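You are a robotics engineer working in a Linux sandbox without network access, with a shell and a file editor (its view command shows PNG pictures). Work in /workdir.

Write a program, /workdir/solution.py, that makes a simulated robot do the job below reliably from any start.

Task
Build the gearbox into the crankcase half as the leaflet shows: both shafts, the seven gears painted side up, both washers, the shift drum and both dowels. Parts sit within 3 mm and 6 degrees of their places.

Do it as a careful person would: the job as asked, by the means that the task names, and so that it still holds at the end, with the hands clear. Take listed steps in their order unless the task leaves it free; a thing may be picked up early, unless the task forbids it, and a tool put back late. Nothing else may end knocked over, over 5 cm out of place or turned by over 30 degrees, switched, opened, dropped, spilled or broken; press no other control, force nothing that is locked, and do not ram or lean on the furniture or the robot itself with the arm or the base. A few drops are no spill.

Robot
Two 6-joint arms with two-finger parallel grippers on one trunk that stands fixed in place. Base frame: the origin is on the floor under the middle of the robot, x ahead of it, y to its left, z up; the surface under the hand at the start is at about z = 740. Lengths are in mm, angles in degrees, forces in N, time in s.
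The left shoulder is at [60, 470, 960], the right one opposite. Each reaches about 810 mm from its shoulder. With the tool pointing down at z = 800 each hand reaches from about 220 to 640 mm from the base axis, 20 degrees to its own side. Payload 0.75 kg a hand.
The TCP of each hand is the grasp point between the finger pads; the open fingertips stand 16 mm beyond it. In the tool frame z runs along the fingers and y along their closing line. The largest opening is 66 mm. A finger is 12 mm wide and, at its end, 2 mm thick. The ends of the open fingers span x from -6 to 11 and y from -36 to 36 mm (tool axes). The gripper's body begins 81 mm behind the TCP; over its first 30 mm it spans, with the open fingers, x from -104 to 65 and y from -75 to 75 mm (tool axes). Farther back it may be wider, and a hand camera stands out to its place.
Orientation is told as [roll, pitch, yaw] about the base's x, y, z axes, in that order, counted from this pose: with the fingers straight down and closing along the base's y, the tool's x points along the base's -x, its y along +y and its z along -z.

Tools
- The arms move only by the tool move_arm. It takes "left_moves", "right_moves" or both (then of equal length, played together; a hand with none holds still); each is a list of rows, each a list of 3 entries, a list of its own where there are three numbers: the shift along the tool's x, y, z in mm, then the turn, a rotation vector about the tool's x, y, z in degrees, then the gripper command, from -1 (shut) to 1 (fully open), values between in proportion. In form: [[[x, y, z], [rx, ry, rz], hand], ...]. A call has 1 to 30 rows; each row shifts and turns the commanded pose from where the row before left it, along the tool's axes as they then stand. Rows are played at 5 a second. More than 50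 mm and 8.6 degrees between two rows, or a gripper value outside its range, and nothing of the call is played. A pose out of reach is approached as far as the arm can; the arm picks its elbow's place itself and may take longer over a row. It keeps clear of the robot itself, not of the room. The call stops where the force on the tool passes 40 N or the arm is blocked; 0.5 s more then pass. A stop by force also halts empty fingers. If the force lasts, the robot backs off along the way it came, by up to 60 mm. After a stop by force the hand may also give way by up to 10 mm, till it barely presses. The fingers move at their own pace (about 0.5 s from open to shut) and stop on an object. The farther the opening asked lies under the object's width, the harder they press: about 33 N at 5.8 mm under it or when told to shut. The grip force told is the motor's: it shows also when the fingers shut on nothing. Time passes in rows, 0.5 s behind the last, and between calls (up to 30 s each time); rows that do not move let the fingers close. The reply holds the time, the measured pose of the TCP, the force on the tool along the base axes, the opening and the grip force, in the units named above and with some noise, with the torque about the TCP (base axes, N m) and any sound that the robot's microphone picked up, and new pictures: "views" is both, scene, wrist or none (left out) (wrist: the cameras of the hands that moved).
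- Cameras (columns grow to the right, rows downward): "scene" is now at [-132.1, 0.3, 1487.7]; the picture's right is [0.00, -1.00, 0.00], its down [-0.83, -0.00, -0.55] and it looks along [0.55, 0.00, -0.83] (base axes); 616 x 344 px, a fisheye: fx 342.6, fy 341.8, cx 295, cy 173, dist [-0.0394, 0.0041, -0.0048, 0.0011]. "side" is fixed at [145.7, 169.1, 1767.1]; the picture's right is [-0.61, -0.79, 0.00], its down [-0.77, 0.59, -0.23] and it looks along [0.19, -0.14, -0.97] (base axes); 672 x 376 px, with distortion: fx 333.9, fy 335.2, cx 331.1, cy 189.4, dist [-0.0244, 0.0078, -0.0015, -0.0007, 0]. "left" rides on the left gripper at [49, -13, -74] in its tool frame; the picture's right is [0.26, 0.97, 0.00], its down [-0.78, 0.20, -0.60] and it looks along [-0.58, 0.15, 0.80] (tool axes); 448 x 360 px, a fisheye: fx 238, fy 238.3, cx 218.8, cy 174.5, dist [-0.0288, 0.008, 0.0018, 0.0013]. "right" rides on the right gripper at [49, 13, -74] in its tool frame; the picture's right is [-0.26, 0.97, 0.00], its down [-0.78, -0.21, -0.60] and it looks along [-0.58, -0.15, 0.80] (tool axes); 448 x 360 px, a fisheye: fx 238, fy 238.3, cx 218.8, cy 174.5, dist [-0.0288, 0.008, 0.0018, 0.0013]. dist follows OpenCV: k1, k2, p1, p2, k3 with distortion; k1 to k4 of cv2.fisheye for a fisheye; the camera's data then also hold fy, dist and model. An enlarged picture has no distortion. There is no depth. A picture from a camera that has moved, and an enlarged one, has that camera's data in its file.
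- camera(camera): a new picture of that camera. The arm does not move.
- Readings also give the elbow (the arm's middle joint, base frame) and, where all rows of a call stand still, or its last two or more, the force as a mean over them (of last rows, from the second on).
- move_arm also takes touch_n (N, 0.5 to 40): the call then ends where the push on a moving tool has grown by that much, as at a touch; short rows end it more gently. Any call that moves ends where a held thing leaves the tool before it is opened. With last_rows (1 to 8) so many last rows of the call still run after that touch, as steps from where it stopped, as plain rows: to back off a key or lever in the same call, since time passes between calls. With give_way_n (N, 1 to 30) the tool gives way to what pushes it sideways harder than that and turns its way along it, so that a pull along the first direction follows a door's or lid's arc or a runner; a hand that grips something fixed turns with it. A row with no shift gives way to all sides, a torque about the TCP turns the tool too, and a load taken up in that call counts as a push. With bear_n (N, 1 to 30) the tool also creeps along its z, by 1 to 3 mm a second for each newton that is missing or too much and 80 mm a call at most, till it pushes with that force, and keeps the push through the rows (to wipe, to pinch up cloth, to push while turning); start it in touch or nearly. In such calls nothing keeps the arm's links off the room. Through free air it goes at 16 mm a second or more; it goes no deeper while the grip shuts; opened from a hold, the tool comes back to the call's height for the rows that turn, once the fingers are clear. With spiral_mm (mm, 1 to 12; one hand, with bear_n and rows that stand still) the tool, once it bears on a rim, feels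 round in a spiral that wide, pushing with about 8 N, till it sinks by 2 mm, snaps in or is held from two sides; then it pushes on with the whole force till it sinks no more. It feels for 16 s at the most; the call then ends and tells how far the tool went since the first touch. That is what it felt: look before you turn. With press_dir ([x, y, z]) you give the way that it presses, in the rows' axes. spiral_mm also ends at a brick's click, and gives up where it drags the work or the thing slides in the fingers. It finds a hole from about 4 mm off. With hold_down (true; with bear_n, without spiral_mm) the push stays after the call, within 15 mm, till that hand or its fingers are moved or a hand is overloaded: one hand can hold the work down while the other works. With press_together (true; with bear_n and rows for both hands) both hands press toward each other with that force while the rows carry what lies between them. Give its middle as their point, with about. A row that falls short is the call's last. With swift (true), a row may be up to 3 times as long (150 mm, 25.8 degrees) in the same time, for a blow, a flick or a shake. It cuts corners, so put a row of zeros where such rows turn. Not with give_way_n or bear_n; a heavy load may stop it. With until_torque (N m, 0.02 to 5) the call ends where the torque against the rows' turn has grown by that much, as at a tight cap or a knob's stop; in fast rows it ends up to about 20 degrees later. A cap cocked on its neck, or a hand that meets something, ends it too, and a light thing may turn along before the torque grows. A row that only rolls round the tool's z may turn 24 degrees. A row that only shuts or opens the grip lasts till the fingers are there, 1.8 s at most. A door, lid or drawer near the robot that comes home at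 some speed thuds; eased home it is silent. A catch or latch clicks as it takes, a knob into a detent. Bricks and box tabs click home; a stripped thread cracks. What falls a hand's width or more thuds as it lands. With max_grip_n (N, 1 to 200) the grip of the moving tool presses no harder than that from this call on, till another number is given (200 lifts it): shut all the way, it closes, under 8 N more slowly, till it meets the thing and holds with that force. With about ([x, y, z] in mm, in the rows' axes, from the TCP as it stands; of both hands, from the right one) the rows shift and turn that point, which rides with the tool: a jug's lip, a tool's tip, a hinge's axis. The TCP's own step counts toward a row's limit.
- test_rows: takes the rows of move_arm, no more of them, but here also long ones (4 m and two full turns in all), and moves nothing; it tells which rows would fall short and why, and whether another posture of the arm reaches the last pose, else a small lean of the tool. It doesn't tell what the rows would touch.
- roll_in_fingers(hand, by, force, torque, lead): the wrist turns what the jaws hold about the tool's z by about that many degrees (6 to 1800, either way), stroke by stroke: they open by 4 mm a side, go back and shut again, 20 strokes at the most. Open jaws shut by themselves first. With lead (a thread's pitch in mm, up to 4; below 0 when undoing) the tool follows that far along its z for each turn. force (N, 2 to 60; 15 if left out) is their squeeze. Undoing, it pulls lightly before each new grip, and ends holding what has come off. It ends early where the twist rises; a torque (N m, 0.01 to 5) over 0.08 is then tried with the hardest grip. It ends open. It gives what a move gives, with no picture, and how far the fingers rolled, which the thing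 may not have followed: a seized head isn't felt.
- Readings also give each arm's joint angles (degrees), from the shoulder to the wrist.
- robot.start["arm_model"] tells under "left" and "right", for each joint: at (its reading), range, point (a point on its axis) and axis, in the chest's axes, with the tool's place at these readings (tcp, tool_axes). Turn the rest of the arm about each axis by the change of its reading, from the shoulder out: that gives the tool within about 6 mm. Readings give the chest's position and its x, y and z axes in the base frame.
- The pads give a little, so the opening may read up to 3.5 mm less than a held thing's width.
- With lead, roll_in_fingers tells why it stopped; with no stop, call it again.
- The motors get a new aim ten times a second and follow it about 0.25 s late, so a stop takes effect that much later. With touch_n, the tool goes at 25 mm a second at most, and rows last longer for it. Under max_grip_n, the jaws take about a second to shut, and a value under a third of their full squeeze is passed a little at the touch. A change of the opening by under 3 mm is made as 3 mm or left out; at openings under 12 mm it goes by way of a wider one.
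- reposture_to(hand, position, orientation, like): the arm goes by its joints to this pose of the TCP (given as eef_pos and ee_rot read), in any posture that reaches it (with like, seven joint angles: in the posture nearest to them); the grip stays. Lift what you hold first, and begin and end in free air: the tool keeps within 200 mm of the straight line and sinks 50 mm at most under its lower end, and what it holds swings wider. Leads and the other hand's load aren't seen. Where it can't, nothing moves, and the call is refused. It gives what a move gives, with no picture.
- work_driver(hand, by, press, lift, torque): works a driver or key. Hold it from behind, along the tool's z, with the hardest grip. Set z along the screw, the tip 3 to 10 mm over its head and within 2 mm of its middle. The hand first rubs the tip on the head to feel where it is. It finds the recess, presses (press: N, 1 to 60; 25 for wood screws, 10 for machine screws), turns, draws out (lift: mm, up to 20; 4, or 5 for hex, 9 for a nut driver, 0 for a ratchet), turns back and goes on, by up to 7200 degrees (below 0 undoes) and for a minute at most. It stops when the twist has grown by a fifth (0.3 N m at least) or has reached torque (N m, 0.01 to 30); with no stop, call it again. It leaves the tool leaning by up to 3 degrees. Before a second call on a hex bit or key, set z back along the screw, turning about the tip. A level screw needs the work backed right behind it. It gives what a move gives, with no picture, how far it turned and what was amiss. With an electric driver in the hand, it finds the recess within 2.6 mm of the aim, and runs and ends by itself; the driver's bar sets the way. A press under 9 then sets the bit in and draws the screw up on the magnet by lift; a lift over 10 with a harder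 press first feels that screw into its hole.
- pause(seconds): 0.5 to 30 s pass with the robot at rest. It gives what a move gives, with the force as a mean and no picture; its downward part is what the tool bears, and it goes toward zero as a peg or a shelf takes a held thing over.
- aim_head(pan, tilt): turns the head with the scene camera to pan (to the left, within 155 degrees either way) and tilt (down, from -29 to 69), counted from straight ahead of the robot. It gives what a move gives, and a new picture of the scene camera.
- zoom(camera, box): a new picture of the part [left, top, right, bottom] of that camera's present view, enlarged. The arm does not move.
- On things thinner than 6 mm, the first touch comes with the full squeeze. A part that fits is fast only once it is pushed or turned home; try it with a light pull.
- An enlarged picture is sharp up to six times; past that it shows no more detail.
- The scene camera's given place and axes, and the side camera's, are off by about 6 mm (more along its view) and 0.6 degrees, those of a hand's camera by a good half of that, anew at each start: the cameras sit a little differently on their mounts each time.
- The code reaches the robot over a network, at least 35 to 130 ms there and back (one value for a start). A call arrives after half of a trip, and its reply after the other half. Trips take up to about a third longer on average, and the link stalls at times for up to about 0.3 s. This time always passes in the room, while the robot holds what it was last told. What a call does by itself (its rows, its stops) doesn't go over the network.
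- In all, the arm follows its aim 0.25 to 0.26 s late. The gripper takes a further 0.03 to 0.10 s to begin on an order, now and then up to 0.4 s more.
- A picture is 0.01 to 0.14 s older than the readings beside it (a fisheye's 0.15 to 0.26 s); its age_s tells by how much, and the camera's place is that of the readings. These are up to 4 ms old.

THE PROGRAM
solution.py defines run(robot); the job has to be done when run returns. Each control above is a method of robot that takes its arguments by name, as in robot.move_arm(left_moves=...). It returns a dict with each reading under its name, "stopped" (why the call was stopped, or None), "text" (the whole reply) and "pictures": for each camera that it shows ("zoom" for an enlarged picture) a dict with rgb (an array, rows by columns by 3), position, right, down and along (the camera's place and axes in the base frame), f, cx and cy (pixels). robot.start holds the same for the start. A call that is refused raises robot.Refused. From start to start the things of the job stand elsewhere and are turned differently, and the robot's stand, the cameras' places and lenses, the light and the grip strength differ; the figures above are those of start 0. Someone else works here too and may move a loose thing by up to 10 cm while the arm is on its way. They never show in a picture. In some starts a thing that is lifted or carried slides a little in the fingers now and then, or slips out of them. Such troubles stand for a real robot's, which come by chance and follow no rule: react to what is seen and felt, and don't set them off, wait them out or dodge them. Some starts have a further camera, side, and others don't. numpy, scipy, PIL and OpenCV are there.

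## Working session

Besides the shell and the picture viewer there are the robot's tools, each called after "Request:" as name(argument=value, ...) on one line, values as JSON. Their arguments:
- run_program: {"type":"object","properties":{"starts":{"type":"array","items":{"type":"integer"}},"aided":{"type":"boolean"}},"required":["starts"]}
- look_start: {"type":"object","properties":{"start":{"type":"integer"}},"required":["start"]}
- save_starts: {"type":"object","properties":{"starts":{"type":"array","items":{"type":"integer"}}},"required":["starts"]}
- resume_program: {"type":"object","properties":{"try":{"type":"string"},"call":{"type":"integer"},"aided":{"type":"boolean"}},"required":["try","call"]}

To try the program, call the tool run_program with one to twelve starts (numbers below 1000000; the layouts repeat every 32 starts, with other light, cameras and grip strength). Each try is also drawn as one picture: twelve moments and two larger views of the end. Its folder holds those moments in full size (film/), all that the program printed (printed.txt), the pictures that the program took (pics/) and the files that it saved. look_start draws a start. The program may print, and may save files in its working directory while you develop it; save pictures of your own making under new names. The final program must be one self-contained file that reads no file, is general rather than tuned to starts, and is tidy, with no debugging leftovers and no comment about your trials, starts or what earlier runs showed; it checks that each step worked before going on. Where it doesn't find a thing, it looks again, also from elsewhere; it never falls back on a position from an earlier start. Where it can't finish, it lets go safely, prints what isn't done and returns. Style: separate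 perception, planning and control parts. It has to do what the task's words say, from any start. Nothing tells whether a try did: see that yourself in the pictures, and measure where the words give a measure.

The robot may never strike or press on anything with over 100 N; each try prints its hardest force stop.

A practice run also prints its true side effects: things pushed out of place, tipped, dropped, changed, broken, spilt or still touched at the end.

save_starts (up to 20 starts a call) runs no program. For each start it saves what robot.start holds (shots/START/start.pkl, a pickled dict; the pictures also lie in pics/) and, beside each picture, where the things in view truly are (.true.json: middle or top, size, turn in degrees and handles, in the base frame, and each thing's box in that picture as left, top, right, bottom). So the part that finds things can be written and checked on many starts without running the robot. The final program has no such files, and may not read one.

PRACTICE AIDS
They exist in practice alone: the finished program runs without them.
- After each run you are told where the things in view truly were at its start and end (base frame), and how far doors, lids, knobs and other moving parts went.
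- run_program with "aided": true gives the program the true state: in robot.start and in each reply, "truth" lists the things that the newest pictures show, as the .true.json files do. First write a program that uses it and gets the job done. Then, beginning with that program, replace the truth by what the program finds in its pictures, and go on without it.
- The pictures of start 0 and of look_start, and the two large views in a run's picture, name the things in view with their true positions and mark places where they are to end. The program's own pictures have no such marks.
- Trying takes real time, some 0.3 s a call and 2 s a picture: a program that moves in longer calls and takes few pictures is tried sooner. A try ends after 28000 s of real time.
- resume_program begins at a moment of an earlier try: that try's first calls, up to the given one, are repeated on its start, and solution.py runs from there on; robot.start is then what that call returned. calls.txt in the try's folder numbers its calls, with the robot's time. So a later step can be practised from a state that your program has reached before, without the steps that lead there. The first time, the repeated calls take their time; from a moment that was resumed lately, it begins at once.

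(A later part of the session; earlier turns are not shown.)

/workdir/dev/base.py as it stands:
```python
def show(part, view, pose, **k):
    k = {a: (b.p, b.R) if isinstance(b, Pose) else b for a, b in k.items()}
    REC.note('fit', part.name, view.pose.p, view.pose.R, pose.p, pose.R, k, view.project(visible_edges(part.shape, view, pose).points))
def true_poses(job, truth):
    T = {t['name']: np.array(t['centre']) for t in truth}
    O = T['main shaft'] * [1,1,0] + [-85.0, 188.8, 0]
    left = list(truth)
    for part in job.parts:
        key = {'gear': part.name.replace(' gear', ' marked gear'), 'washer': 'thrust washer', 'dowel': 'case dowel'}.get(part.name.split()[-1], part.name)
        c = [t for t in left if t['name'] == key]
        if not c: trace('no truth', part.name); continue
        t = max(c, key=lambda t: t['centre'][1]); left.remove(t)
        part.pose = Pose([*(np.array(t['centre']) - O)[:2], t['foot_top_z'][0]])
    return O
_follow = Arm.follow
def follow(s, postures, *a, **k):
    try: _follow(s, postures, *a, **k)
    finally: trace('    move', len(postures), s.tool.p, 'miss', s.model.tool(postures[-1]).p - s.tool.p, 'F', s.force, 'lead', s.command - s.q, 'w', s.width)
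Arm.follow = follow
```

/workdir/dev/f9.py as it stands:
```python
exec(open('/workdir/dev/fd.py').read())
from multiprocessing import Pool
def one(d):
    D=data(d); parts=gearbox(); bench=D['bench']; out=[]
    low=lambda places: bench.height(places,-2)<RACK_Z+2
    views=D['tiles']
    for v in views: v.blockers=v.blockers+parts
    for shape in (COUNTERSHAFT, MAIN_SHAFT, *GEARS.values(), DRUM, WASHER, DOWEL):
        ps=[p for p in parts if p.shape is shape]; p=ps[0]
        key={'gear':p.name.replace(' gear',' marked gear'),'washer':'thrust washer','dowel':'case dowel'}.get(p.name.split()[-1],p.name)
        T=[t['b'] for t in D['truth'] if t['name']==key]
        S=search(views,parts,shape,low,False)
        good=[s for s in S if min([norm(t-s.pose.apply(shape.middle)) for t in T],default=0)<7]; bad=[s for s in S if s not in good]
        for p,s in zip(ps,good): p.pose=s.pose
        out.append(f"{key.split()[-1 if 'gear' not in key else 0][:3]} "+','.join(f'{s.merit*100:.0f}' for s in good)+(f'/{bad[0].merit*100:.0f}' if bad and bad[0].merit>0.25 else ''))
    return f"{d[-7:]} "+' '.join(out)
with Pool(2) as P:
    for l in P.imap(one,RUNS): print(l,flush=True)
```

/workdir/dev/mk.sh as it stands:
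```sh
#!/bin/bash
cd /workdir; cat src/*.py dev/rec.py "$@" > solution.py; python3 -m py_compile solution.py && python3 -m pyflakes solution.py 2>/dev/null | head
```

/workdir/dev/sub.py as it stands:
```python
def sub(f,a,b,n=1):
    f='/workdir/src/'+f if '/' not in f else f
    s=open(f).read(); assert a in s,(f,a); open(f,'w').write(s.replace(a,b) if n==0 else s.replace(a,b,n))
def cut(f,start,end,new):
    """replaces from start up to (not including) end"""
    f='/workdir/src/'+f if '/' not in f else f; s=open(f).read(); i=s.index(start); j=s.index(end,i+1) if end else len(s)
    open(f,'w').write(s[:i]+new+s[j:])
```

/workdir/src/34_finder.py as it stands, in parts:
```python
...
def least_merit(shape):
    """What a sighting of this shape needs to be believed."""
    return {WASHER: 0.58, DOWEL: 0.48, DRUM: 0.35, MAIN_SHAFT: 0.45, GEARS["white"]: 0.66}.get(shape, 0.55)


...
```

```bash
cd /workdir; export OMP_NUM_THREADS=1; time python3 dev/f9.py; time python3 dev/e1.py 022_start14:. 022_start25:.:0:1300 | cut -c1-110 | head -70
```

```text
_start2 cou 84/50 sha 80 red 81 yel 80/42 gre 83 blu 83 whi 83/42 ora 82 pur 84 dru 69/28 was 88,86/28 dow 83,75/38
_start3 cou 82/55 sha 82 red 82 yel 85/43 gre 82 blu 84 whi 82/29 ora 82 pur 85 dru 72/32 was 91,88/28 dow 77/32
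_start4 cou 82/57 sha 84 red 81 yel 85/41 gre 85 blu 87 whi 82/51 ora 82 pur 80 dru 50/27 was 82,79/28 dow 77/40
start10 cou 85/43 sha 68 red 79 yel 83/44 gre 82 blu 83 whi 80/44 ora 71 pur 83 dru 72/31 was 90,87/28 dow 77/34
start11 cou 84/57 sha 83 red 81 yel 85/45 gre 81 blu 85 whi 81/42 ora 83 pur 82 dru 56/33 was 91,74/35 dow 69,69/28
start12 cou 83/59 sha 84 red 81 yel 82/44 gre 81 blu 84 whi 81/49 ora 83 pur 84 dru 48 was 90,85/30 dow 81,67/42
start13 cou 84/57 sha 85 red 81 yel 81/44 gre 82 blu 84 whi 83/48 ora 78 pur 83 dru 72/29 was 91,88/35 dow 77,71/36
start14 cou 81/48 sha 73 red 80 yel 81/45 gre 82 blu 81 whi 81/31 ora 81 pur 81 dru 77/31 was 91,87/27 dow 84,77/34
start16 cou 84/42 sha 78 red 79 yel 83/40 gre 81 blu 86 whi 81/45 ora 81 pur 83 dru 59/32 was 88,86/26 dow 77,59/35
start17 cou 84/48 sha 81 red 81 yel 83/44 gre 84 blu 86 whi 80/45 ora 77 pur 81 dru 68/29 was 91,85/32 dow 78/38
start25 cou 85/35 sha 59 red 82 yel 83/41 gre 78 blu 85 whi 80/44 ora 76 pur 81 dru 56/31 was 88,78/26 dow 83,77/37
start26 cou 86/40 sha 61 red 78 yel 84/42 gre 82 blu 80 whi 79/33 ora 81 pur 84 dru 77/37 was 84,79/25 dow 78,72/25
14:82 main shaft merit 0.84 err 1.0 axis [ 0.5  -0.87 -0.04] true tilt [92] 4s
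14:144 countershaft merit 0.79 err 0.4 axis [ 0.51 -0.86 -0.06] true tilt [93] 2s
14:147 countershaft merit 0.39 err 89.1 axis [-0.42 -0.37  0.83] true tilt [93] 2s
14:153 countershaft merit 0.42 err 91.5 axis [-0.29 -0.49  0.82] true tilt [93] 2s
14:159 countershaft nothing
14:162 countershaft merit 0.83 err 0.5 axis [ 0.51 -0.86 -0.06] true tilt [93] 5s
14:250 red gear merit 0.71 err 1.0 axis [ 0. -0.  1.] true tilt [0] 5s
14:403 blue gear merit 0.85 err 0.9 axis [0.   0.02 1.  ] true tilt [0] 3s
14:423 blue gear merit 0.78 err 1.9 axis [-0.  0.  1.] true tilt [0] 0s
14:492 white gear merit 0.56 err 0.8 axis [ 0.  0. -1.] true tilt [180] 2s
14:498 white gear merit 0.12 err 139.6 axis [-0.2   0.3  -0.93] true tilt [180] 1s
14:516 white gear merit 0.55 err 1.7 axis [ 0.01  0.   -1.  ] true tilt [180] 2s
14:736 purple gear merit 0.73 err 1.4 axis [ 0. -0. -1.] true tilt [180] 2s
14:853 countershaft's washer merit 0.81 err 1.0 axis [0.03 0.02 1.  ] true tilt [0, 0] 1s
14:917 main shaft's washer merit 0.77 err 1.1 axis [0.05 0.02 1.  ] true tilt [0, 180] 1s
14:984 shift drum merit 0.63 err 1.7 axis [-0.87 -0.5  -0.02] true tilt [90] 4s
14:1092 left dowel merit 0.60 err 1.3 axis [ 0.6  0.8 -0. ] true tilt [0, 90] 0s
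25:83 main shaft merit 0.83 err 1.8 axis [ 0.51 -0.86 -0.04] true tilt [92] 3s
25:193 countershaft merit 0.71 err 0.7 axis [ 0.01 -1.   -0.07] true tilt [93] 3s
25:200 countershaft merit 0.76 err 0.3 axis [ 0.01 -1.   -0.07] true tilt [93] 3s
25:206 countershaft merit 0.65 err 1.3 axis [ 0.   -1.   -0.03] true tilt [93] 3s
25:213 countershaft merit 0.25 err 63.4 axis [-0.33 -0.8   0.5 ] true tilt [93] 4s
25:225 countershaft merit 0.76 err 0.1 axis [ 0.01 -1.   -0.07] true tilt [93] 3s
25:314 countershaft merit 0.30 err 25.1 axis [ 0.8   0.15 -0.58] true tilt [92] 7s
25:320 countershaft merit 0.77 err 0.7 axis [-0.97 -0.21 -0.06] true tilt [92] 5s
25:490 yellow gear merit 0.70 err 1.5 axis [ 0. -0. -1.] true tilt [180] 2s
25:618 green gear merit 0.55 err 2.0 axis [ 0.46 -0.01 -0.89] true tilt [155] 2s
25:624 green gear merit 0.32 err 88.0 axis [ 0.69  0.18 -0.7 ] true tilt [155] 1s
25:630 green gear merit 0.61 err 1.3 axis [ 0.43  0.04 -0.9 ] true tilt [155] 1s
25:636 green gear merit 0.26 err 88.9 axis [ 0.29  0.22 -0.93] true tilt [155] 1s
25:648 green gear merit 0.20 err 321.8 axis [-0.45  0.19 -0.87] true tilt [155] 1s
25:651 green gear merit 0.23 err 179.9 axis [-0.62 -0.05 -0.78] true tilt [155] 1s
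25:657 green gear merit 0.47 err 243.3 axis [-0.41  0.91  0.  ] true tilt [155] 2s
25:733 green gear merit 0.44 err 0.8 axis [-0.51  0.86  0.02] true tilt [90] 2s
25:745 green gear merit 0.51 err 0.6 axis [-0.5   0.87 -0.01] true tilt [90] 1s
25:757 green gear merit 0.19 err 262.2 axis [-0.29  0.22 -0.93] true tilt [90] 2s
25:760 green gear merit 0.25 err 304.4 axis [-0.87  0.11 -0.49] true tilt [90] 0s
25:763 green gear merit 0.21 err 286.4 axis [-0.36 -0.63 -0.69] true tilt [90] 1s
25:793 green gear merit 0.42 err 1.0 axis [-0.52  0.85  0.03] true tilt [90] 2s
25:857 green gear merit 0.21 err 280.2 axis [-0.3  -0.7  -0.65] true tilt [90] 1s
25:860 green gear merit 0.23 err 291.7 axis [-0.59  0.07 -0.8 ] true tilt [90] 1s
25:897 green gear merit 0.24 err 197.2 axis [ 0.15  0.4  -0.9 ] true tilt [90] 1s
25:909 green gear merit 0.40 err 419.9 axis [ 0.98 -0.03 -0.2 ] true tilt [90] 2s
25:945 green gear merit 0.33 err 421.2 axis [ 1.   -0.05  0.  ] true tilt [90] 1s
25:967 green gear merit 0.26 err 273.7 axis [-0.64  0.28 -0.72] true tilt [90] 1s
25:970 green gear merit 0.22 err 299.7 axis [-0.57 -0.06 -0.82] true tilt [90] 1s
25:976 green gear merit 0.51 err 390.8 axis [ 0.99 -0.14 -0.01] true tilt [90] 2s
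25:999 green gear merit 0.50 err 0.8 axis [-0.5   0.87 -0.  ] true tilt [90] 2s
25:1008 green gear merit 0.31 err 201.1 axis [ 0.36  0.35 -0.87] true tilt [90] 1s
25:1061 green gear merit 0.17 err 278.1 axis [-0.42 -0.38 -0.82] true tilt [90] 1s
25:1067 green gear merit 0.42 err 405.9 axis [-0.17 -0.55 -0.82] true tilt [90] 1s
25:1100 green gear merit 0.38 err 257.9 axis [-0.62 -0.26 -0.73] true tilt [90] 1s
25:1106 green gear merit 0.27 err 197.5 axis [ 0.46  0.27 -0.85] true tilt [90] 1s
25:1158 green gear merit 0.45 err 343.4 axis [ 0.  0. -1.] true tilt [90] 1s
25:1161 blue gear merit 0.82 err 1.0 axis [0.01 0.01 1.  ] true tilt [0] 2s
25:1250 white gear merit 0.46 err 1.2 axis [ 0. -0. -1.] true tilt [180] 1s
25:1259 green gear merit 0.50 err 379.9 axis [ 0. -0. -1.] true tilt [90] 1s
25:1262 white gear merit 0.51 err 1.1 axis [ 0. -0. -1.] true tilt [180] 1s
25:1277 green gear merit 0.24 err 267.5 axis [-0.74 -0.37 -0.56] true tilt [90] 1s
25:1280 green gear merit 0.23 err 307.3 axis [-0.74  0.12 -0.66] true tilt [90] 1s
25:1283 green gear merit 0.47 err 378.6 axis [ 0.  0. -1.] true tilt [90] 1s
25:1287 green gear merit 0.48 err 407.3 axis [ 0.31 -0.41 -0.86] true tilt [90] 2s
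real	3m49.368s
user	7m25.953s
sys	0m3.720s

real	1m1.469s
user	1m58.296s
sys	0m0.913s
```

```bash
cd /workdir; sed -i 's/DRUM: 0.35, MAIN/DRUM: 0.42, MAIN/' src/34_finder.py; rm -rf src_old7; cp -r src src_old7; dev/mk.sh dev/base.py
```

```text
(no output)
```

Request:
run_program(starts=[108,102,114,87,75,90])

```text
start 108: the program ran to its end; ended at 826 s after 513 calls; force stops 0; side effects: none; picture: runs/024_start108/film.png
truly, at the start (base frame, mm): main shaft middle [550.0, -155.0, 803.0], turned 90.0 degrees; countershaft middle [500.0, -205.0, 795.0], turned 90.0 degrees; red marked gear middle [559.0, 273.0, 748.0], turned -91.0 degrees; yellow marked gear middle [469.0, 288.0, 748.0], turned 89.0 degrees; green marked gear middle [416.0, 221.0, 748.0], turned 91.0 degrees; blue marked gear middle [304.0, 135.0, 748.0], turned -133.0 degrees; white marked gear middle [363.0, 228.0, 748.0], turned 79.0 degrees; orange marked gear middle [279.0, 201.0, 748.0], turned 122.0 degrees; purple marked gear middle [312.0, 1.0, 748.0], turned -77.0 degrees; thrust washer middle [320.0, -130.0, 741.0], turned 84.0 degrees; thrust washer middle [384.0, -270.0, 741.0], turned 100.0 degrees; case dowel middle [337.0, -85.0, 750.0], turned -153.0 degrees; shift drum middle [613.0, -72.0, 757.0], turned -97.0 degrees; red bullet plug middle [302.0, -336.0, 746.0], turned 0.0 degrees; yellow bullet plug middle [374.0, -336.0, 746.0], turned 0.0 degrees; white bullet plug middle [338.0, -366.0, 746.0], turned 0.0 degrees
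truly, at the end (base frame, mm): main shaft middle [465.0, 34.0, 825.0], turned 169.0 degrees; countershaft middle [465.0, -5.0, 817.0], turned 134.0 degrees; red marked gear middle [465.0, -5.0, 792.0], turned -128.0 degrees; yellow marked gear middle [465.0, -5.0, 807.0], turned 44.0 degrees; green marked gear middle [465.0, -5.0, 823.0], turned 60.0 degrees; blue marked gear middle [465.0, -4.0, 838.0], turned 164.0 degrees; white marked gear middle [465.0, 34.0, 807.0], turned 5.0 degrees; orange marked gear middle [465.0, 34.0, 823.0], turned 76.0 degrees; purple marked gear middle [465.0, 34.0, 838.0], turned -87.0 degrees; thrust washer middle [465.0, -4.0, 846.0], turned 46.0 degrees; case dowel middle [601.0, -239.0, 750.0], turned 24.0 degrees; thrust washer middle [465.0, -5.0, 848.0], turned -146.0 degrees; case dowel middle [337.0, -85.0, 750.0], turned -153.0 degrees; shift drum middle [613.0, -72.0, 757.0], turned -97.0 degrees; white bullet plug middle [338.0, -366.0, 746.0], turned 0.0 degrees; red bullet plug middle [302.0, -336.0, 746.0], turned 0.0 degrees
countershaft's washer: it left the fingers
main shaft's washer: it left the fingers
main shaft's washer: it is nowhere to be seen
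Not fitted: main shaft's washer, shift drum, left dowel, right dowel
calls 514 real 1144 cpu 167

start 102: the program ran to its end; ended at 897 s after 647 calls; force stops 0; side effects: none; picture: runs/024_start102/film.png
truly, at the start (base frame, mm): main shaft middle [550.0, -155.0, 803.0], turned 90.0 degrees; countershaft middle [500.0, -205.0, 795.0], turned 90.0 degrees; red marked gear middle [557.0, 301.0, 748.0], turned -3.0 degrees; yellow marked gear middle [460.0, 244.0, 748.0], turned 98.0 degrees; green marked gear middle [307.0, 59.0, 748.0], turned 114.0 degrees; blue marked gear middle [367.0, 266.0, 748.0], turned -88.0 degrees; white marked gear middle [525.0, 211.0, 748.0], turned 82.0 degrees; orange marked gear middle [314.0, 203.0, 748.0], turned 174.0 degrees; purple marked gear middle [335.0, -61.0, 748.0], turned 73.0 degrees; thrust washer middle [335.0, -133.0, 741.0], turned 82.0 degrees; case dowel middle [358.0, -263.0, 750.0], turned 154.0 degrees; thrust washer middle [288.0, -215.0, 741.0], turned 77.0 degrees; case dowel middle [288.0, 1.0, 750.0], turned -40.0 degrees; shift drum middle [285.0, -137.0, 785.0], turned 135.0 degrees; red bullet plug middle [302.0, -336.0, 746.0], turned 0.0 degrees; yellow bullet plug middle [374.0, -336.0, 746.0], turned 0.0 degrees
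truly, at the end (base frame, mm): main shaft middle [465.0, 34.0, 825.0], turned 166.0 degrees; countershaft middle [465.0, -5.0, 817.0], turned 129.0 degrees; red marked gear middle [465.0, -5.0, 792.0], turned -48.0 degrees; yellow marked gear middle [465.0, -4.0, 807.0], turned 82.0 degrees; green marked gear middle [465.0, -4.0, 823.0], turned 113.0 degrees; blue marked gear middle [465.0, -4.0, 838.0], turned 32.0 degrees; white marked gear middle [465.0, 34.0, 807.0], turned 102.0 degrees; orange marked gear middle [465.0, 34.0, 822.0], turned 105.0 degrees; purple marked gear middle [465.0, 34.0, 837.0], turned 40.0 degrees; thrust washer middle [465.0, 34.0, 846.0], turned 129.0 degrees; case dowel middle [397.0, -77.0, 804.0], turned 156.0 degrees; thrust washer middle [465.0, -5.0, 846.0], turned 72.0 degrees; case dowel middle [404.0, 138.0, 804.0], turned -50.0 degrees; shift drum middle [503.0, -44.0, 813.0], turned 180.0 degrees; white bullet plug middle [338.0, -366.0, 746.0], turned 0.0 degrees; red bullet plug middle [302.0, -336.0, 746.0], turned 0.0 degrees
main shaft's washer: it cannot be taken as planned
The gearbox is built.
calls 648 real 1261 cpu 160

start 114: the program ran to its end; ended at 1027 s after 700 calls; force stops 0; side effects: none; picture: runs/024_start114/film.png
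truly, at the start (base frame, mm): main shaft middle [550.0, -205.0, 803.0], turned 90.0 degrees; countershaft middle [500.0, -255.0, 795.0], turned 90.0 degrees; red marked gear middle [521.0, 154.0, 748.0], turned 178.0 degrees; yellow marked gear middle [420.0, 222.0, 748.0], turned -10.0 degrees; green marked gear middle [582.0, 228.0, 748.0], turned -33.0 degrees; blue marked gear middle [317.0, 183.0, 748.0], turned -107.0 degrees; white marked gear middle [287.0, 130.0, 748.0], turned 3.0 degrees; orange marked gear middle [282.0, -16.0, 748.0], turned 59.0 degrees; purple marked gear middle [352.0, -23.0, 748.0], turned -81.0 degrees; thrust washer middle [321.0, -159.0, 741.0], turned 113.0 degrees; case dowel middle [279.0, -324.0, 750.0], turned -44.0 degrees; thrust washer middle [339.0, -293.0, 741.0], turned 120.0 degrees; case dowel middle [339.0, -68.0, 750.0], turned -90.0 degrees; shift drum middle [298.0, -166.0, 785.0], turned 134.0 degrees; red bullet plug middle [302.0, -386.0, 746.0], turned 0.0 degrees; yellow bullet plug middle [374.0, -386.0, 746.0], turned 0.0 degrees
truly, at the end (base frame, mm): main shaft middle [465.0, -16.0, 825.0], turned 104.0 degrees; countershaft middle [465.0, -54.0, 817.0], turned 150.0 degrees; red marked gear middle [465.0, -55.0, 792.0], turned -84.0 degrees; yellow marked gear middle [465.0, -54.0, 808.0], turned 105.0 degrees; green marked gear middle [465.0, -55.0, 823.0], turned -74.0 degrees; blue marked gear middle [465.0, -55.0, 838.0], turned -20.0 degrees; white marked gear middle [465.0, -15.0, 807.0], turned 25.0 degrees; orange marked gear middle [465.0, -16.0, 822.0], turned 82.0 degrees; purple marked gear middle [465.0, -16.0, 838.0], turned -21.0 degrees; thrust washer middle [465.0, -15.0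, 846.0], turned 108.0 degrees; case dowel middle [397.0, -127.0, 804.0], turned -38.0 degrees; thrust washer middle [465.0, -55.0, 846.0], turned 115.0 degrees; case dowel middle [404.0, 88.0, 804.0], turned -109.0 degrees; shift drum middle [503.0, -94.0, 813.0], turned -148.0 degrees; white bullet plug middle [338.0, -416.0, 746.0], turned 0.0 degrees; red bullet plug middle [302.0, -386.0, 746.0], turned 0.0 degrees
The gearbox is built.
calls 701 real 1453 cpu 171

start 87: the program ran to its end; ended at 825 s after 616 calls; force stops 0; side effects: none; picture: runs/024_start87/film.png
truly, at the start (base frame, mm): main shaft middle [550.0, -355.0, 803.0], turned 90.0 degrees; countershaft middle [500.0, -405.0, 795.0], turned 90.0 degrees; red marked gear middle [564.0, 22.0, 748.0], turned 77.0 degrees; yellow marked gear middle [442.0, 28.0, 748.0], turned 165.0 degrees; green marked gear middle [372.0, 102.0, 748.0], turned 159.0 degrees; blue marked gear middle [301.0, 71.0, 748.0], turned -158.0 degrees; white marked gear middle [312.0, -299.0, 748.0], turned -22.0 degrees; orange marked gear middle [295.0, -29.0, 748.0], turned 83.0 degrees; purple marked gear middle [305.0, -94.0, 748.0], turned 133.0 degrees; thrust washer middle [292.0, -356.0, 741.0], turned 92.0 degrees; case dowel middle [342.0, -229.0, 750.0], turned 68.0 degrees; thrust washer middle [332.0, -400.0, 748.0], turned 90.0 degrees; case dowel middle [314.0, -164.0, 750.0], turned 116.0 degrees; shift drum middle [348.0, -389.0, 785.0], turned -29.0 degrees; red bullet plug middle [302.0, -536.0, 746.0], turned 0.0 degrees; yellow bullet plug middle [374.0, -536.0, 746.0], turned 0.0 degrees
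truly, at the end (base frame, mm): main shaft middle [465.0, -166.0, 825.0], turned 112.0 degrees; countershaft middle [465.0, -205.0, 817.0], turned 164.0 degrees; red marked gear middle [464.0, -205.0, 792.0], turned 39.0 degrees; yellow marked gear middle [465.0, -205.0, 808.0], turned 143.0 degrees; green marked gear middle [465.0, -205.0, 823.0], turned 148.0 degrees; blue marked gear middle [465.0, -205.0, 838.0], turned -162.0 degrees; white marked gear middle [465.0, -166.0, 807.0], turned -12.0 degrees; orange marked gear middle [465.0, -166.0, 822.0], turned 97.0 degrees; purple marked gear middle [465.0, -166.0, 838.0], turned 151.0 degrees; thrust washer middle [465.0, -205.0, 846.0], turned 155.0 degrees; case dowel middle [397.0, -277.0, 804.0], turned 70.0 degrees; thrust washer middle [464.0, -166.0, 846.0], turned 137.0 degrees; case dowel middle [404.0, -62.0, 804.0], turned 105.0 degrees; shift drum middle [503.0, -244.0, 813.0], turned -34.0 degrees; red bullet plug middle [302.0, -536.0, 746.0], turned 0.0 degrees; white bullet plug middle [338.0, -566.0, 746.0], turned 0.0 degrees
The gearbox is built.
calls 617 real 1197 cpu 120

start 75: the program ran to its end; ended at 805 s after 584 calls; force stops 0; side effects: none; picture: runs/024_start75/film.png
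truly, at the start (base frame, mm): main shaft middle [500.0, -305.0, 803.0], turned 90.0 degrees; countershaft middle [450.0, -355.0, 795.0], turned 90.0 degrees; red marked gear middle [516.0, 77.0, 748.0], turned -167.0 degrees; yellow marked gear middle [439.0, 111.0, 748.0], turned 98.0 degrees; green marked gear middle [335.0, 70.0, 748.0], turned 79.0 degrees; blue marked gear middle [312.0, 139.0, 748.0], turned 88.0 degrees; white marked gear middle [371.0, 128.0, 748.0], turned -80.0 degrees; orange marked gear middle [263.0, 42.0, 748.0], turned 147.0 degrees; purple marked gear middle [284.0, -209.0, 748.0], turned 83.0 degrees; thrust washer middle [284.0, -278.0, 741.0], turned 98.0 degrees; case dowel middle [540.0, -74.0, 750.0], turned -2.0 degrees; thrust washer middle [264.0, -356.0, 746.0], turned 86.0 degrees; case dowel middle [545.0, -112.0, 750.0], turned 178.0 degrees; shift drum middle [302.0, -68.0, 785.0], turned 124.0 degrees; gearbox leaflet middle [694.0, -61.0, 873.0], turned -83.0 degrees; yellow bullet plug middle [324.0, -486.0, 746.0], turned 0.0 degrees
truly, at the end (base frame, mm): main shaft middle [415.0, -116.0, 825.0], turned 112.0 degrees; countershaft middle [415.0, -155.0, 817.0], turned 155.0 degrees; red marked gear middle [415.0, -155.0, 792.0], turned -151.0 degrees; yellow marked gear middle [415.0, -155.0, 807.0], turned 114.0 degrees; green marked gear middle [415.0, -155.0, 823.0], turned 55.0 degrees; blue marked gear middle [415.0, -155.0, 838.0], turned 74.0 degrees; white marked gear middle [415.0, -116.0, 807.0], turned 143.0 degrees; orange marked gear middle [415.0, -116.0, 823.0], turned -148.0 degrees; purple marked gear middle [415.0, -116.0, 838.0], turned 133.0 degrees; thrust washer middle [415.0,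 -155.0, 846.0], turned 67.0 degrees; case dowel middle [347.0, -227.0, 804.0], turned 26.0 degrees; thrust washer middle [414.0, -116.0, 846.0], turned 82.0 degrees; case dowel middle [354.0, -12.0, 804.0], turned -137.0 degrees; shift drum middle [453.0, -194.0, 813.0], turned -56.0 degrees; white bullet plug middle [288.0, -516.0, 746.0], turned 0.0 degrees; red bullet plug middle [252.0, -486.0, 746.0], turned 0.0 degrees
The gearbox is built.
calls 585 real 1083 cpu 108

start 90: the program ran to its end; ended at 1018 s after 717 calls; force stops 0; side effects: none; picture: runs/024_start90/film.png
truly, at the start (base frame, mm): main shaft middle [650.0, -255.0, 803.0], turned 90.0 degrees; countershaft middle [600.0, -305.0, 795.0], turned 90.0 degrees; red marked gear middle [656.0, 157.0, 748.0], turned 96.0 degrees; yellow marked gear middle [585.0, 185.0, 748.0], turned 90.0 degrees; green marked gear middle [449.0, 173.0, 748.0], turned -163.0 degrees; blue marked gear middle [517.0, 162.0, 748.0], turned -142.0 degrees; white marked gear middle [376.0, 193.0, 748.0], turned -126.0 degrees; orange marked gear middle [419.0, 61.0, 748.0], turned 138.0 degrees; purple marked gear middle [442.0, -102.0, 748.0], turned -38.0 degrees; thrust washer middle [438.0, -210.0, 741.0], turned 99.0 degrees; case dowel middle [369.0, 25.0, 750.0], turned -3.0 degrees; thrust washer middle [510.0, -360.0, 741.0], turned 77.0 degrees; case dowel middle [429.0, -172.0, 750.0], turned 148.0 degrees; shift drum middle [376.0, -284.0, 785.0], turned 67.0 degrees; red bullet plug middle [402.0, -436.0, 746.0], turned 0.0 degrees
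truly, at the end (base frame, mm): main shaft middle [565.0, -66.0, 825.0], turned 110.0 degrees; countershaft middle [565.0, -105.0, 817.0], turned 145.0 degrees; red marked gear middle [565.0, -105.0, 792.0], turned 76.0 degrees; yellow marked gear middle [565.0, -105.0, 808.0], turned 105.0 degrees; green marked gear middle [565.0, -105.0, 823.0], turned -142.0 degrees; blue marked gear middle [565.0, -105.0, 838.0], turned -169.0 degrees; white marked gear middle [565.0, -66.0, 807.0], turned -42.0 degrees; orange marked gear middle [565.0, -66.0, 823.0], turned 159.0 degrees; purple marked gear middle [565.0, -66.0, 838.0], turned 63.0 degrees; thrust washer middle [565.0, -105.0, 846.0], turned 75.0 degrees; case dowel middle [504.0, 38.0, 804.0], turned 2.0 degrees; thrust washer middle [565.0, -66.0, 846.0], turned 111.0 degrees; case dowel middle [497.0, -177.0, 804.0], turned 163.0 degrees; shift drum middle [603.0, -144.0, 813.0], turned -48.0 degrees; red bullet plug middle [402.0, -436.0, 746.0], turned 0.0 degrees; white bullet plug middle [438.0, -466.0, 746.0], turned 0.0 degrees
blue gear: it is not where it was seen
The gearbox is built.
calls 718 real 1316 cpu 120
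```

```bash
cd /workdir; python3 dev/ent.py 024 | cut -c1-170; n=$(grep "plan countershaft's" runs/024_start108/trace.txt | head -1 | awk '{print $1}'); awk -v n=$n '$1+0>=n && $1+0<=n+105' runs/024_start108/trace.txt | grep -v "sighting" | cut -c1-170 | grep -v " look " | head -100
```

```text
shaft 10 blocked 4 over mouth [0.42 0.86] entered [1.37 4.2 ]
    24_start114 95 right [-1.4 -1.4 -3.7] 9.0 [-3.  -3.3 -0.8]  olding it does not find its way in
    24_start114 116 right [-0.7  0.1 -6.4] 9.0 [-2.6 -3.2 -0.6]  olding it does not find its way in
    024_start87 73 right [-0.5 -0.1 -4.8] 9.0 [-2.1 -1.   0.9]  olding it does not find its way in
    024_start87 86 right [-0.2  0.1 -5.2] 9.0 [-1.5 -0.4  1. ]  olding it does not find its way in
countershaft 7 blocked 1 over mouth [0.48 0.76] entered [1.57 2.21]
    024_start75 114 right [ 0.2  0.  -4.1] 9.0 [-1.5 -0.4 -0.8]  olding it does not find its way in
gear 42 blocked 0 over mouth [0.56 0.76] entered [0.9  2.14]
washer 15 blocked 1 over mouth [0.46 0.98] entered [0.91 1.8 ]
    24_start102 429 right [ 0.  -0.4 -5.7] 9.0 [-0.6 -1.6 -0.4]  olding it does not find its way in
drum 7 blocked 1 over mouth [0.32 0.52] entered [1.54 2.84]
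    24_start114 572 right [-0.3 -0.1 -5.5] 9.0 [-3.3 -2.6 -0.7]  olding it does not find its way in
dowel 11 blocked 1 over mouth [0.29 0.39] entered [0.88 1.46]
    24_start102 617 right [ 0.2 -0.1 -2.7] 9.0 [-1.2 -1.6 -1.3]  olding it does not find its way in
 355 seated purple gear 63 68 0.5 [0.71 0.18 0.06] [ 0. -0.  1.]
 355 plan countershaft's washer right 0.0 2.6 lean 0 14 1 0.0 
 356     move 1 [-201.    489.11 1043.05] miss [-0.63 -0.46  0.26] F [7.7 2.1 3.2] lead [-0.36 -1.35  0.06  0.19  0.07 -0.15] w 65.7
 359     move 6 [ -77.95 -303.72  797.99] miss [-0.59  0.46 -1.64] F [1.7 0.6 4.3] lead [ 0.27 -0.01  0.02 -0.03 -0.35  0.22] w 65.7
 361 measure countershaft's washer 85 85 70 85 0.89 [ -80.86 -303.93  739.94] [ 0.01 -0.    1.  ] moved [-0.33  0.91 -0.12]
 362     move 1 [ -79.63 -302.32  777.3 ] miss [ 0.3  -0.35 -0.49] F [ 1.4 -0.2  4. ] lead [ 0.18 -0.06  0.05 -0.06 -0.41  0.22] w 41.4
 363     move 1 [ -79.66 -302.86  763.49] miss [0.65 0.37 0.03] F [-4.5 -1.4  4.3] lead [-0.16 -0.1  -0.44  0.16 -0.53 -0.08] w 41.4
 364     move 1 [ -78.48 -302.59  763.58] miss [-0.32  0.27  0.46] F [-5.1 -3.1 -0.4] lead [ 0.05 -0.98 -0.59  0.02  0.22  0.08] w 41.4
 365     move 1 [ -78.62 -301.94  761.38] miss [-0.22 -0.39 -0.3 ] F [ 0.4 -0.5  3.7] lead [ 0.13 -0.05 -0.12 -0.04 -0.16  0.13] w 41.4
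 366     move 1 [ -78.06 -302.37  758.8 ] miss [-0.8   0.02  0.08] F [0.5 0.9 4.3] lead [-0.06 -0.12  0.03  0.07 -0.13 -0.08] w 41.4
 367     move 1 [ -78.18 -301.75  757.  ] miss [-0.7 -0.6 -0.7] F [1.1 0.7 3.8] lead [ 0.14 -0.07  0.16 -0.01 -0.42  0.21] w 41.4
 368     move 1 [ -78.19 -301.74  756.7 ] miss [-0.7  -0.61 -2.2 ] F [-0.7 -1.1 12.5] lead [-0.07  0.21  0.18 -0.04 -0.64 -0.03] w 41.4
 369     move 1 [ -78.1  -301.82  756.69] miss [-0.78 -0.53 -2.49] F [ 1.1  2.1 16.4] lead [-0.05  0.45  0.19 -0.06 -0.56  0.01] w 41.4
 370     move 1 [ -78.16 -301.84  756.91] miss [ 0.06  0.02 -0.22] F [-2.8 -0.8  1.2] lead [-0.05 -0.98 -0.22  0.15 -0.24 -0.16] w 41.4
 370 at part 0.4 [-0.73 -0.5  -0.67] [-2.8 -0.8  1.2]
 371 gripped 26.2 [-1.16 -0.24 -0.84] [ 1.6  0.7 -0.5]
 372 STOPPED stopped in row 30 (right hand): the held thing left the tool; the commanded pose is now the measured one
 374     move 9 [  5.43 -69.44 901.07] miss [-6.4  29.48  6.53] F [-3.3 -3.3  0.7] lead [ 0.03 -0.38 -0.13 -0.02  0.21  0.05] w 0.0
 374 TROUBLE holding it left the fingers
 376     move 2 [  4.74 -71.06 915.73] miss [0.9  1.02 4.78] F [-0.5 -0.6 -5. ] lead [-0.03 -2.82 -1.35  0.07  0.48 -0.18] w 8.0
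 377 TROUBLE countershaft's washer it left the fingers
 377 comb [-33.   -80.   780.26] 493 225
 378     move 1 [-47.04 -66.19 934.8 ] miss [ 0.28 -0.09  1.19] F [ 9.5 12.2 -0.7] lead [ 0.07 -2.8  -0.27 -0.03  0.17 -0.07] w 66.1
 381     move 1 [ -6.05 -74.61 873.56] miss [-0.93 -0.1   1.62] F [10.8 11.1 -1.8] lead [-0.12 -2.91  0.18  0.28 -0.48 -0.07] w 66.1
 383 inspected countershaft's washer [ 10.94 -77.62 781.07] 0.71 [  9.61 -78.5  782.55] [-0.08  0.09  0.99]
 383 plan countershaft's washer right 0.3 2.6 lean 0 14 1 0.0 
 384     move 4 [-142.34 -160.27  798.16] miss [-1.67 -2.02 -1.81] F [1.3 2.2 4. ] lead [ 0.14 -0.43  0.55  0.01 -0.48  0.06] w 66.1
 386 measure countershaft's washer 86 86 67 86 0.9 [-145.11 -163.95  740.  ] [0. 0. 1.] moved [-0.82  0.81 -0.05]
 387     move 1 [-144.62 -161.49  777.89] miss [-0.53 -0.43 -1.71] F [1.8 1.8 4.8] lead [ 0.23 -0.28  0.49 -0.08 -0.64  0.53] w 41.0
 388     move 1 [-145.28 -161.73  763.93] miss [ 0.34  0.07 -0.54] F [2. 2. 4.] lead [ 0.16 -0.2   0.27 -0.16 -0.42  0.4 ] w 41.0
 389     move 1 [-145.04 -162.11  760.84] miss [0.25 0.62 0.59] F [-3.2 -3.4  3.1] lead [-0.01 -0.26 -0.31 -0.18 -0.29  0.25] w 41.0
 390     move 1 [-145.53 -162.61  758.67] miss [ 0.74  1.12 -0.33] F [-5.  -6.5  4.8] lead [ 0.11 -0.16 -0.36  0.01 -0.56  0.1 ] w 41.0
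 391     move 1 [-145.   -161.77  756.76] miss [ 0.22  0.31 -0.59] F [-3.2 -4.3  6. ] lead [ 0.12 -0.06 -0.44 -0.17 -0.18  0.36] w 41.0
 392     move 1 [-144.8  -161.77  756.76] miss [ 0.01  0.28 -2.5 ] F [-4.2 -5.2  9.9] lead [ 0.09  0.12 -0.2  -0.13 -0.75  0.28] w 40.7
 393     move 1 [-144.61 -161.66  756.66] miss [-0.19  0.17 -2.4 ] F [-2.4 -3.6 13.5] lead [ 0.18  0.25 -0.07 -0.12 -0.76  0.24] w 40.3
 394     move 1 [-144.7  -161.65  756.76] miss [ 0.09 -0.02 -0.11] F [1.4 3.  3. ] lead [ 0.01 -1.16  0.04 -0.02 -0.23  0.03] w 40.3
 394 at part 0.4 [-0.11  0.16 -0.46] [1.4 3.  3. ]
 395 gripped 26.2 [-0.36  0.47 -0.49] [2.8 3.8 0.5]
 396     move 10 [ -1.35 -40.33 908.7 ] miss [ 0.38  0.37 -1.81] F [-2.1 -3.8  2.5] lead [ 0.03 -0.09 -0.62 -0.01  0.01  0.15] w 26.2
 398 held countershaft's washer 47 85 shift [ 0.76 -0.02 -0.49] turn [-0.08 -0.16  0.  ] w 26.2
 398 replanned 2.8 [-0.19  0.66  0.08 -0.15  0.03 -5.  ]
 399     move 1 [ -1.39 -39.74 894.61] miss [0.21 0.33 2.12] F [-0.4 -2.   1.4] lead [ 0.15 -0.66 -0.05 -0.1  -0.49  0.24] w 26.2
 400     move 1 [ -1.52 -38.83 892.51] miss [ 0.83  0.03 -0.91] F [-7.2 -8.8 -0.3] lead [ 0.11 -0.32 -0.59 -0.18 -0.38  0.5 ] w 26.2
 401     move 1 [ -0.36 -37.98 891.11] miss [-0.33 -0.81 -1.6 ] F [2.7 3.1 3.9] lead [-0.11 -0.38 -0.07 -0.13 -0.21  0.01] w 26.2
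 402     move 1 [ -0.57 -38.39 890.01] miss [-0.14 -0.46 -1.4 ] F [ 5.   5.8 -1. ] lead [-0.1  -2.6   0.07  0.01 -0.39  0.06] w 26.2
 402 over mouth [-0.02 -0.31 -5.41]
 403     move 1 [ -0.49 -37.98 889.59] miss [-0.31 -0.69 -2.57] F [-0.7 -0.9  2.1] lead [ 0.02 -0.23 -0.51 -0.07  0.02  0.03] w 26.2
 404     move 1 [ -0.69 -38.52 885.52] miss [-0.03  0.26  1.08] F [-11.  -11.2  -0.4] lead [ 0.02 -0.48 -0.38  0.03 -0.24  0.17] w 26.2
 405     move 1 [ -0.91 -38.54 882.43] miss [-0.03 -0.27  0.1 ] F [-12.  -13.2  -1. ] lead [ 0.01 -0.41 -0.48 -0.02 -0.06  0.09] w 26.2
 406     move 1 [ -0.81 -38.44 882.13] miss [-0.25 -0.28 -1.51] F [-4.6 -5.6  2.3] lead [ 0.01 -0.31 -0.38  0.   -0.18  0.09] w 26.2
 407     move 1 [ -0.42 -38.13 881.72] miss [-0.51 -0.46 -1.1 ] F [-2.9 -2.4  3.3] lead [ 0.02 -0.27 -0.39  0.01 -0.05  0.1 ] w 26.2
 407 entered 0 [-0.61 -1.13  2.89] [-2.9 -2.4  3.3]
 408     move 1 [  0.38 -37.81 874.62] miss [-1.12 -0.89 -4.88] F [2.  2.1 6.4] lead [ 0.02 -0.26  0.22 -0.02 -0.52  0.23] w 26.2
 409     move 1 [ -0.49 -38.91 862.91] miss [-0.15  0.06 -0.26] F [-5.7 -8.2  3.1] lead [ 0.12  0.   -0.65 -0.16  0.36  0.36] w 26.2
 409 down 1.3 [-0.56 -0.41 -1.3 ] [-5.7 -8.2  3.1]
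 411     move 4 [ -0.88 -40.75 899.77] miss [0.32 0.92 4.61] F [-0.1  0.  -5.5] lead [ 0.04 -2.86 -1.23 -0.01  0.36  0.13] w 33.1
 414 seated countershaft's washer 37 42 0.51 [-0.38  0.7   1.19] [-0. -0.  1.]
 414 plan main shaft's washer right 4.0 2.3 lean 8 21 1 0.0 
 415     move 7 [  9.53 -77.03 842.61] miss [-0.3  -2.26 -3.62] F [3.5 3.5 2.7] lead [-0.03 -0.8   0.88  0.04 -0.91  0.03] w 66.1
 417 measure main shaft's washer 71 77 55 76 0.71 [ 11.04 -78.95 782.22] [-0.05  0.11  0.99] moved [ 1.35 -0.36  0.66]
 418     move 1 [ 10.49 -79.95 817.61] miss [ 0.    0.31 -1.28] F [-12.8 -11.8   0.8] lead [-0.17 -0.68  0.04  0.01 -0.91 -0.  ] w 41.0
 419     move 1 [ 12.8  -77.58 810.6 ] miss [-1.98 -1.71 -4.5 ] F [ 1.4 -0.7  3.8] lead [ 0.09 -0.22 -0.05  0.2  -0.23 -0.27] w 41.0
 420     move 1 [ 10.83 -78.67 805.42] miss [ 0.03 -0.58  0.31] F [0.5 0.5 2.2] lead [-0.04 -0.54  0.53  0.12 -0.16 -0.04] w 41.0
 421     move 1 [  9.69 -80.74 798.35] miss [1.19 1.49 4.57] F [-11.3  -8.6   2. ] lead [-0.12 -0.55 -0.3  -0.02  0.1  -0.17] w 41.0
 422     move 1 [ 11.76 -78.77 798.53] miss [-0.88 -0.49 -2.69] F [2.9 1.3 2.7] lead [ 0.08 -0.31 -0.25  0.2  -0.08  0.12] w 41.0
 423     move 1 [ 11.86 -78.66 798.23] miss [-1.   -0.62 -2.2 ] F [9.3 6.1 3.7] lead [ 0.08 -1.74  0.84  0.16 -0.68 -0.39] w 40.7
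 424     move 1 [ 11.62 -78.86 798.22] miss [-0.79 -0.42 -2.48] F [15.7 13.5  2.3] lead [ 0.12 -2.33  0.72 -0.14 -0.53 -0.21] w 41.0
 425     move 1 [ 11.37 -79.13 798.04] miss [-0.54 -0.17 -2.32] F [3.4 2.9 9. ] lead [ 0.04  0.08  0.14 -0.12  0.14  0.  ] w 41.0
 426     move 1 [ 11.18 -79.23 798.26] miss [ 0.19  0.1  -0.22] F [-6.1 -5.1 -1.3] lead [-0.08 -1.48  0.03  0.18 -0.18 -0.23] w 41.0
 426 at part -1.6 [-0.44 -0.09  1.38] [-6.1 -5.1 -1.3]
 427 gripped 26.2 [-0.45  0.34  1.07] [-5.4 -3.9 -0.3]
 428 STOPPED stopped in row 16 (right hand): the held thing left the tool; the commanded pose is now the measured one
 430     move 8 [  6.45 -31.3  920.23] miss [-7.98 27.11  1.58] F [1.  0.6 2.8] lead [-0.   -0.53  0.31 -0.   -0.29  0.04] w 0.0
 430 TROUBLE holding it left the fingers
 432     move 2 [  5.19 -32.97 936.69] miss [ 0.55  0.29 -0.83] F [-15.6 -16.5  -4.5] lead [-0.05 -0.26 -1.12  0.    0.25 -0.02] w 8.0
 433 TROUBLE main shaft's washer it left the fingers
 434     move 1 [  9.05 -72.18 958.09] miss [ 0.24 -0.7   1.87] F [15.2 10.7  1.5] lead [-0.17 -2.86 -0.02  0.18 -0.38 -0.31] w 65.7
 436 inspected main shaft's washer [  0.    0.  846.1] 0.11 [  0.19  -0.16 845.8 ] [ 0. -0.  1.]
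 436 comb [-33.   -30.   787.78] 492 225
 437     move 1 [-73.29 -55.66 975.09] miss [ 0.26 -0.13  4.28] F [ 0.2 -0.2 -6.6] lead [ 0.13 -2.87 -0.87 -0.13  0.28  0.43] w 65.7
 439 comb [ 59.83 -34.61 775.4 ] 196 152
 440     move 1 [ 63.36 -97.12 974.62] miss [ 0.67  0.46 -2.09] F [-18.2 -11.7  -4.8] lead [-0.08 -0.29 -0.95  0.11  0.08  0.46] w 65.7
 442 comb [ -5.05 -50.   785.07] 53 44
 443     move 1 [   9.58 -118.8   955.4 ] miss [-0.68 -0.61  1.85] F [15.7 10.5  0. ] lead [ 0.06 -2.71 -0.28  0.2   0.49 -0.36] w 65.7
 445 comb [ -0.84 -22.16 790.86] 39 37
 447     move 1 [-91.66 -15.84 977.68] miss [-0.44 -0.68 -0.18] F [ 5.1 11.   0. ] lead [ 0.13 -2.71 -0.49 -0.18 -0.11 -0.43] w 65.7
 450     move 1 [-201.43 -561.73 1043.45] miss [-0.35  0.23 -0.71] F [ 8.1 -2.   2.3] lead [-0.1  -0.89 -0.07  0.13  0.3   0.15] w 65.7
 456 comb [115.5  -55.93 754.06] 257 113
 459     move 1 [  88.2  -118.86  899.19] miss [ 1.07 -0.99 -1.15] F [-15.6 -11.   -2.1] lead [-0.06 -0.14 -1.27  0.43  0.28  0.11] w 65.7
```

```bash
cd /workdir; wc -l src/*.py; cat dev/mk.sh; cat dev/base.py; ls runs | tail -20
```

```text
    18 src/00_head.py
   164 src/10_geometry.py
    88 src/20_models.py
   357 src/22_parts.py
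   105 src/24_bench.py
   342 src/30_perception.py
    86 src/32_partfit.py
   278 src/34_finder.py
   400 src/40_planning.py
   228 src/50_control.py
   522 src/60_job.py
  2588 total
#!/bin/bash
cd /workdir; cat src/*.py dev/rec.py "$@" > solution.py; python3 -m py_compile solution.py && python3 -m pyflakes solution.py 2>/dev/null | head
def show(part, view, pose, **k):
    k = {a: (b.p, b.R) if isinstance(b, Pose) else b for a, b in k.items()}
    REC.note('fit', part.name, view.pose.p, view.pose.R, pose.p, pose.R, k, view.project(visible_edges(part.shape, view, pose).points))
def true_poses(job, truth):
    T = {t['name']: np.array(t['centre']) for t in truth}
    O = T['main shaft'] * [1,1,0] + [-85.0, 188.8, 0]
    left = list(truth)
    for part in job.parts:
        key = {'gear': part.name.replace(' gear', ' marked gear'), 'washer': 'thrust washer', 'dowel': 'case dowel'}.get(part.name.split()[-1], part.name)
        c = [t for t in left if t['name'] == key]
        if not c: trace('no truth', part.name); continue
        t = max(c, key=lambda t: t['centre'][1]); left.remove(t)
        part.pose = Pose([*(np.array(t['centre']) - O)[:2], t['foot_top_z'][0]])
    return O
_follow = Arm.follow
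def follow(s, postures, *a, **k):
    try: _follow(s, postures, *a, **k)
    finally: trace('    move', len(postures), s.tool.p, 'miss', s.model.tool(postures[-1]).p - s.tool.p, 'F', s.force, 'lead', s.command - s.q, 'w', s.width)
Arm.follow = follow
020_start63
021_start1
021_start13
021_start3
021_start8
022_start14
022_start25
022_start4
023_start68
023_start70
023_start74
023_start76
023_start82
023_start93
024_start102
024_start108
024_start114
024_start75
024_start87
024_start90
```

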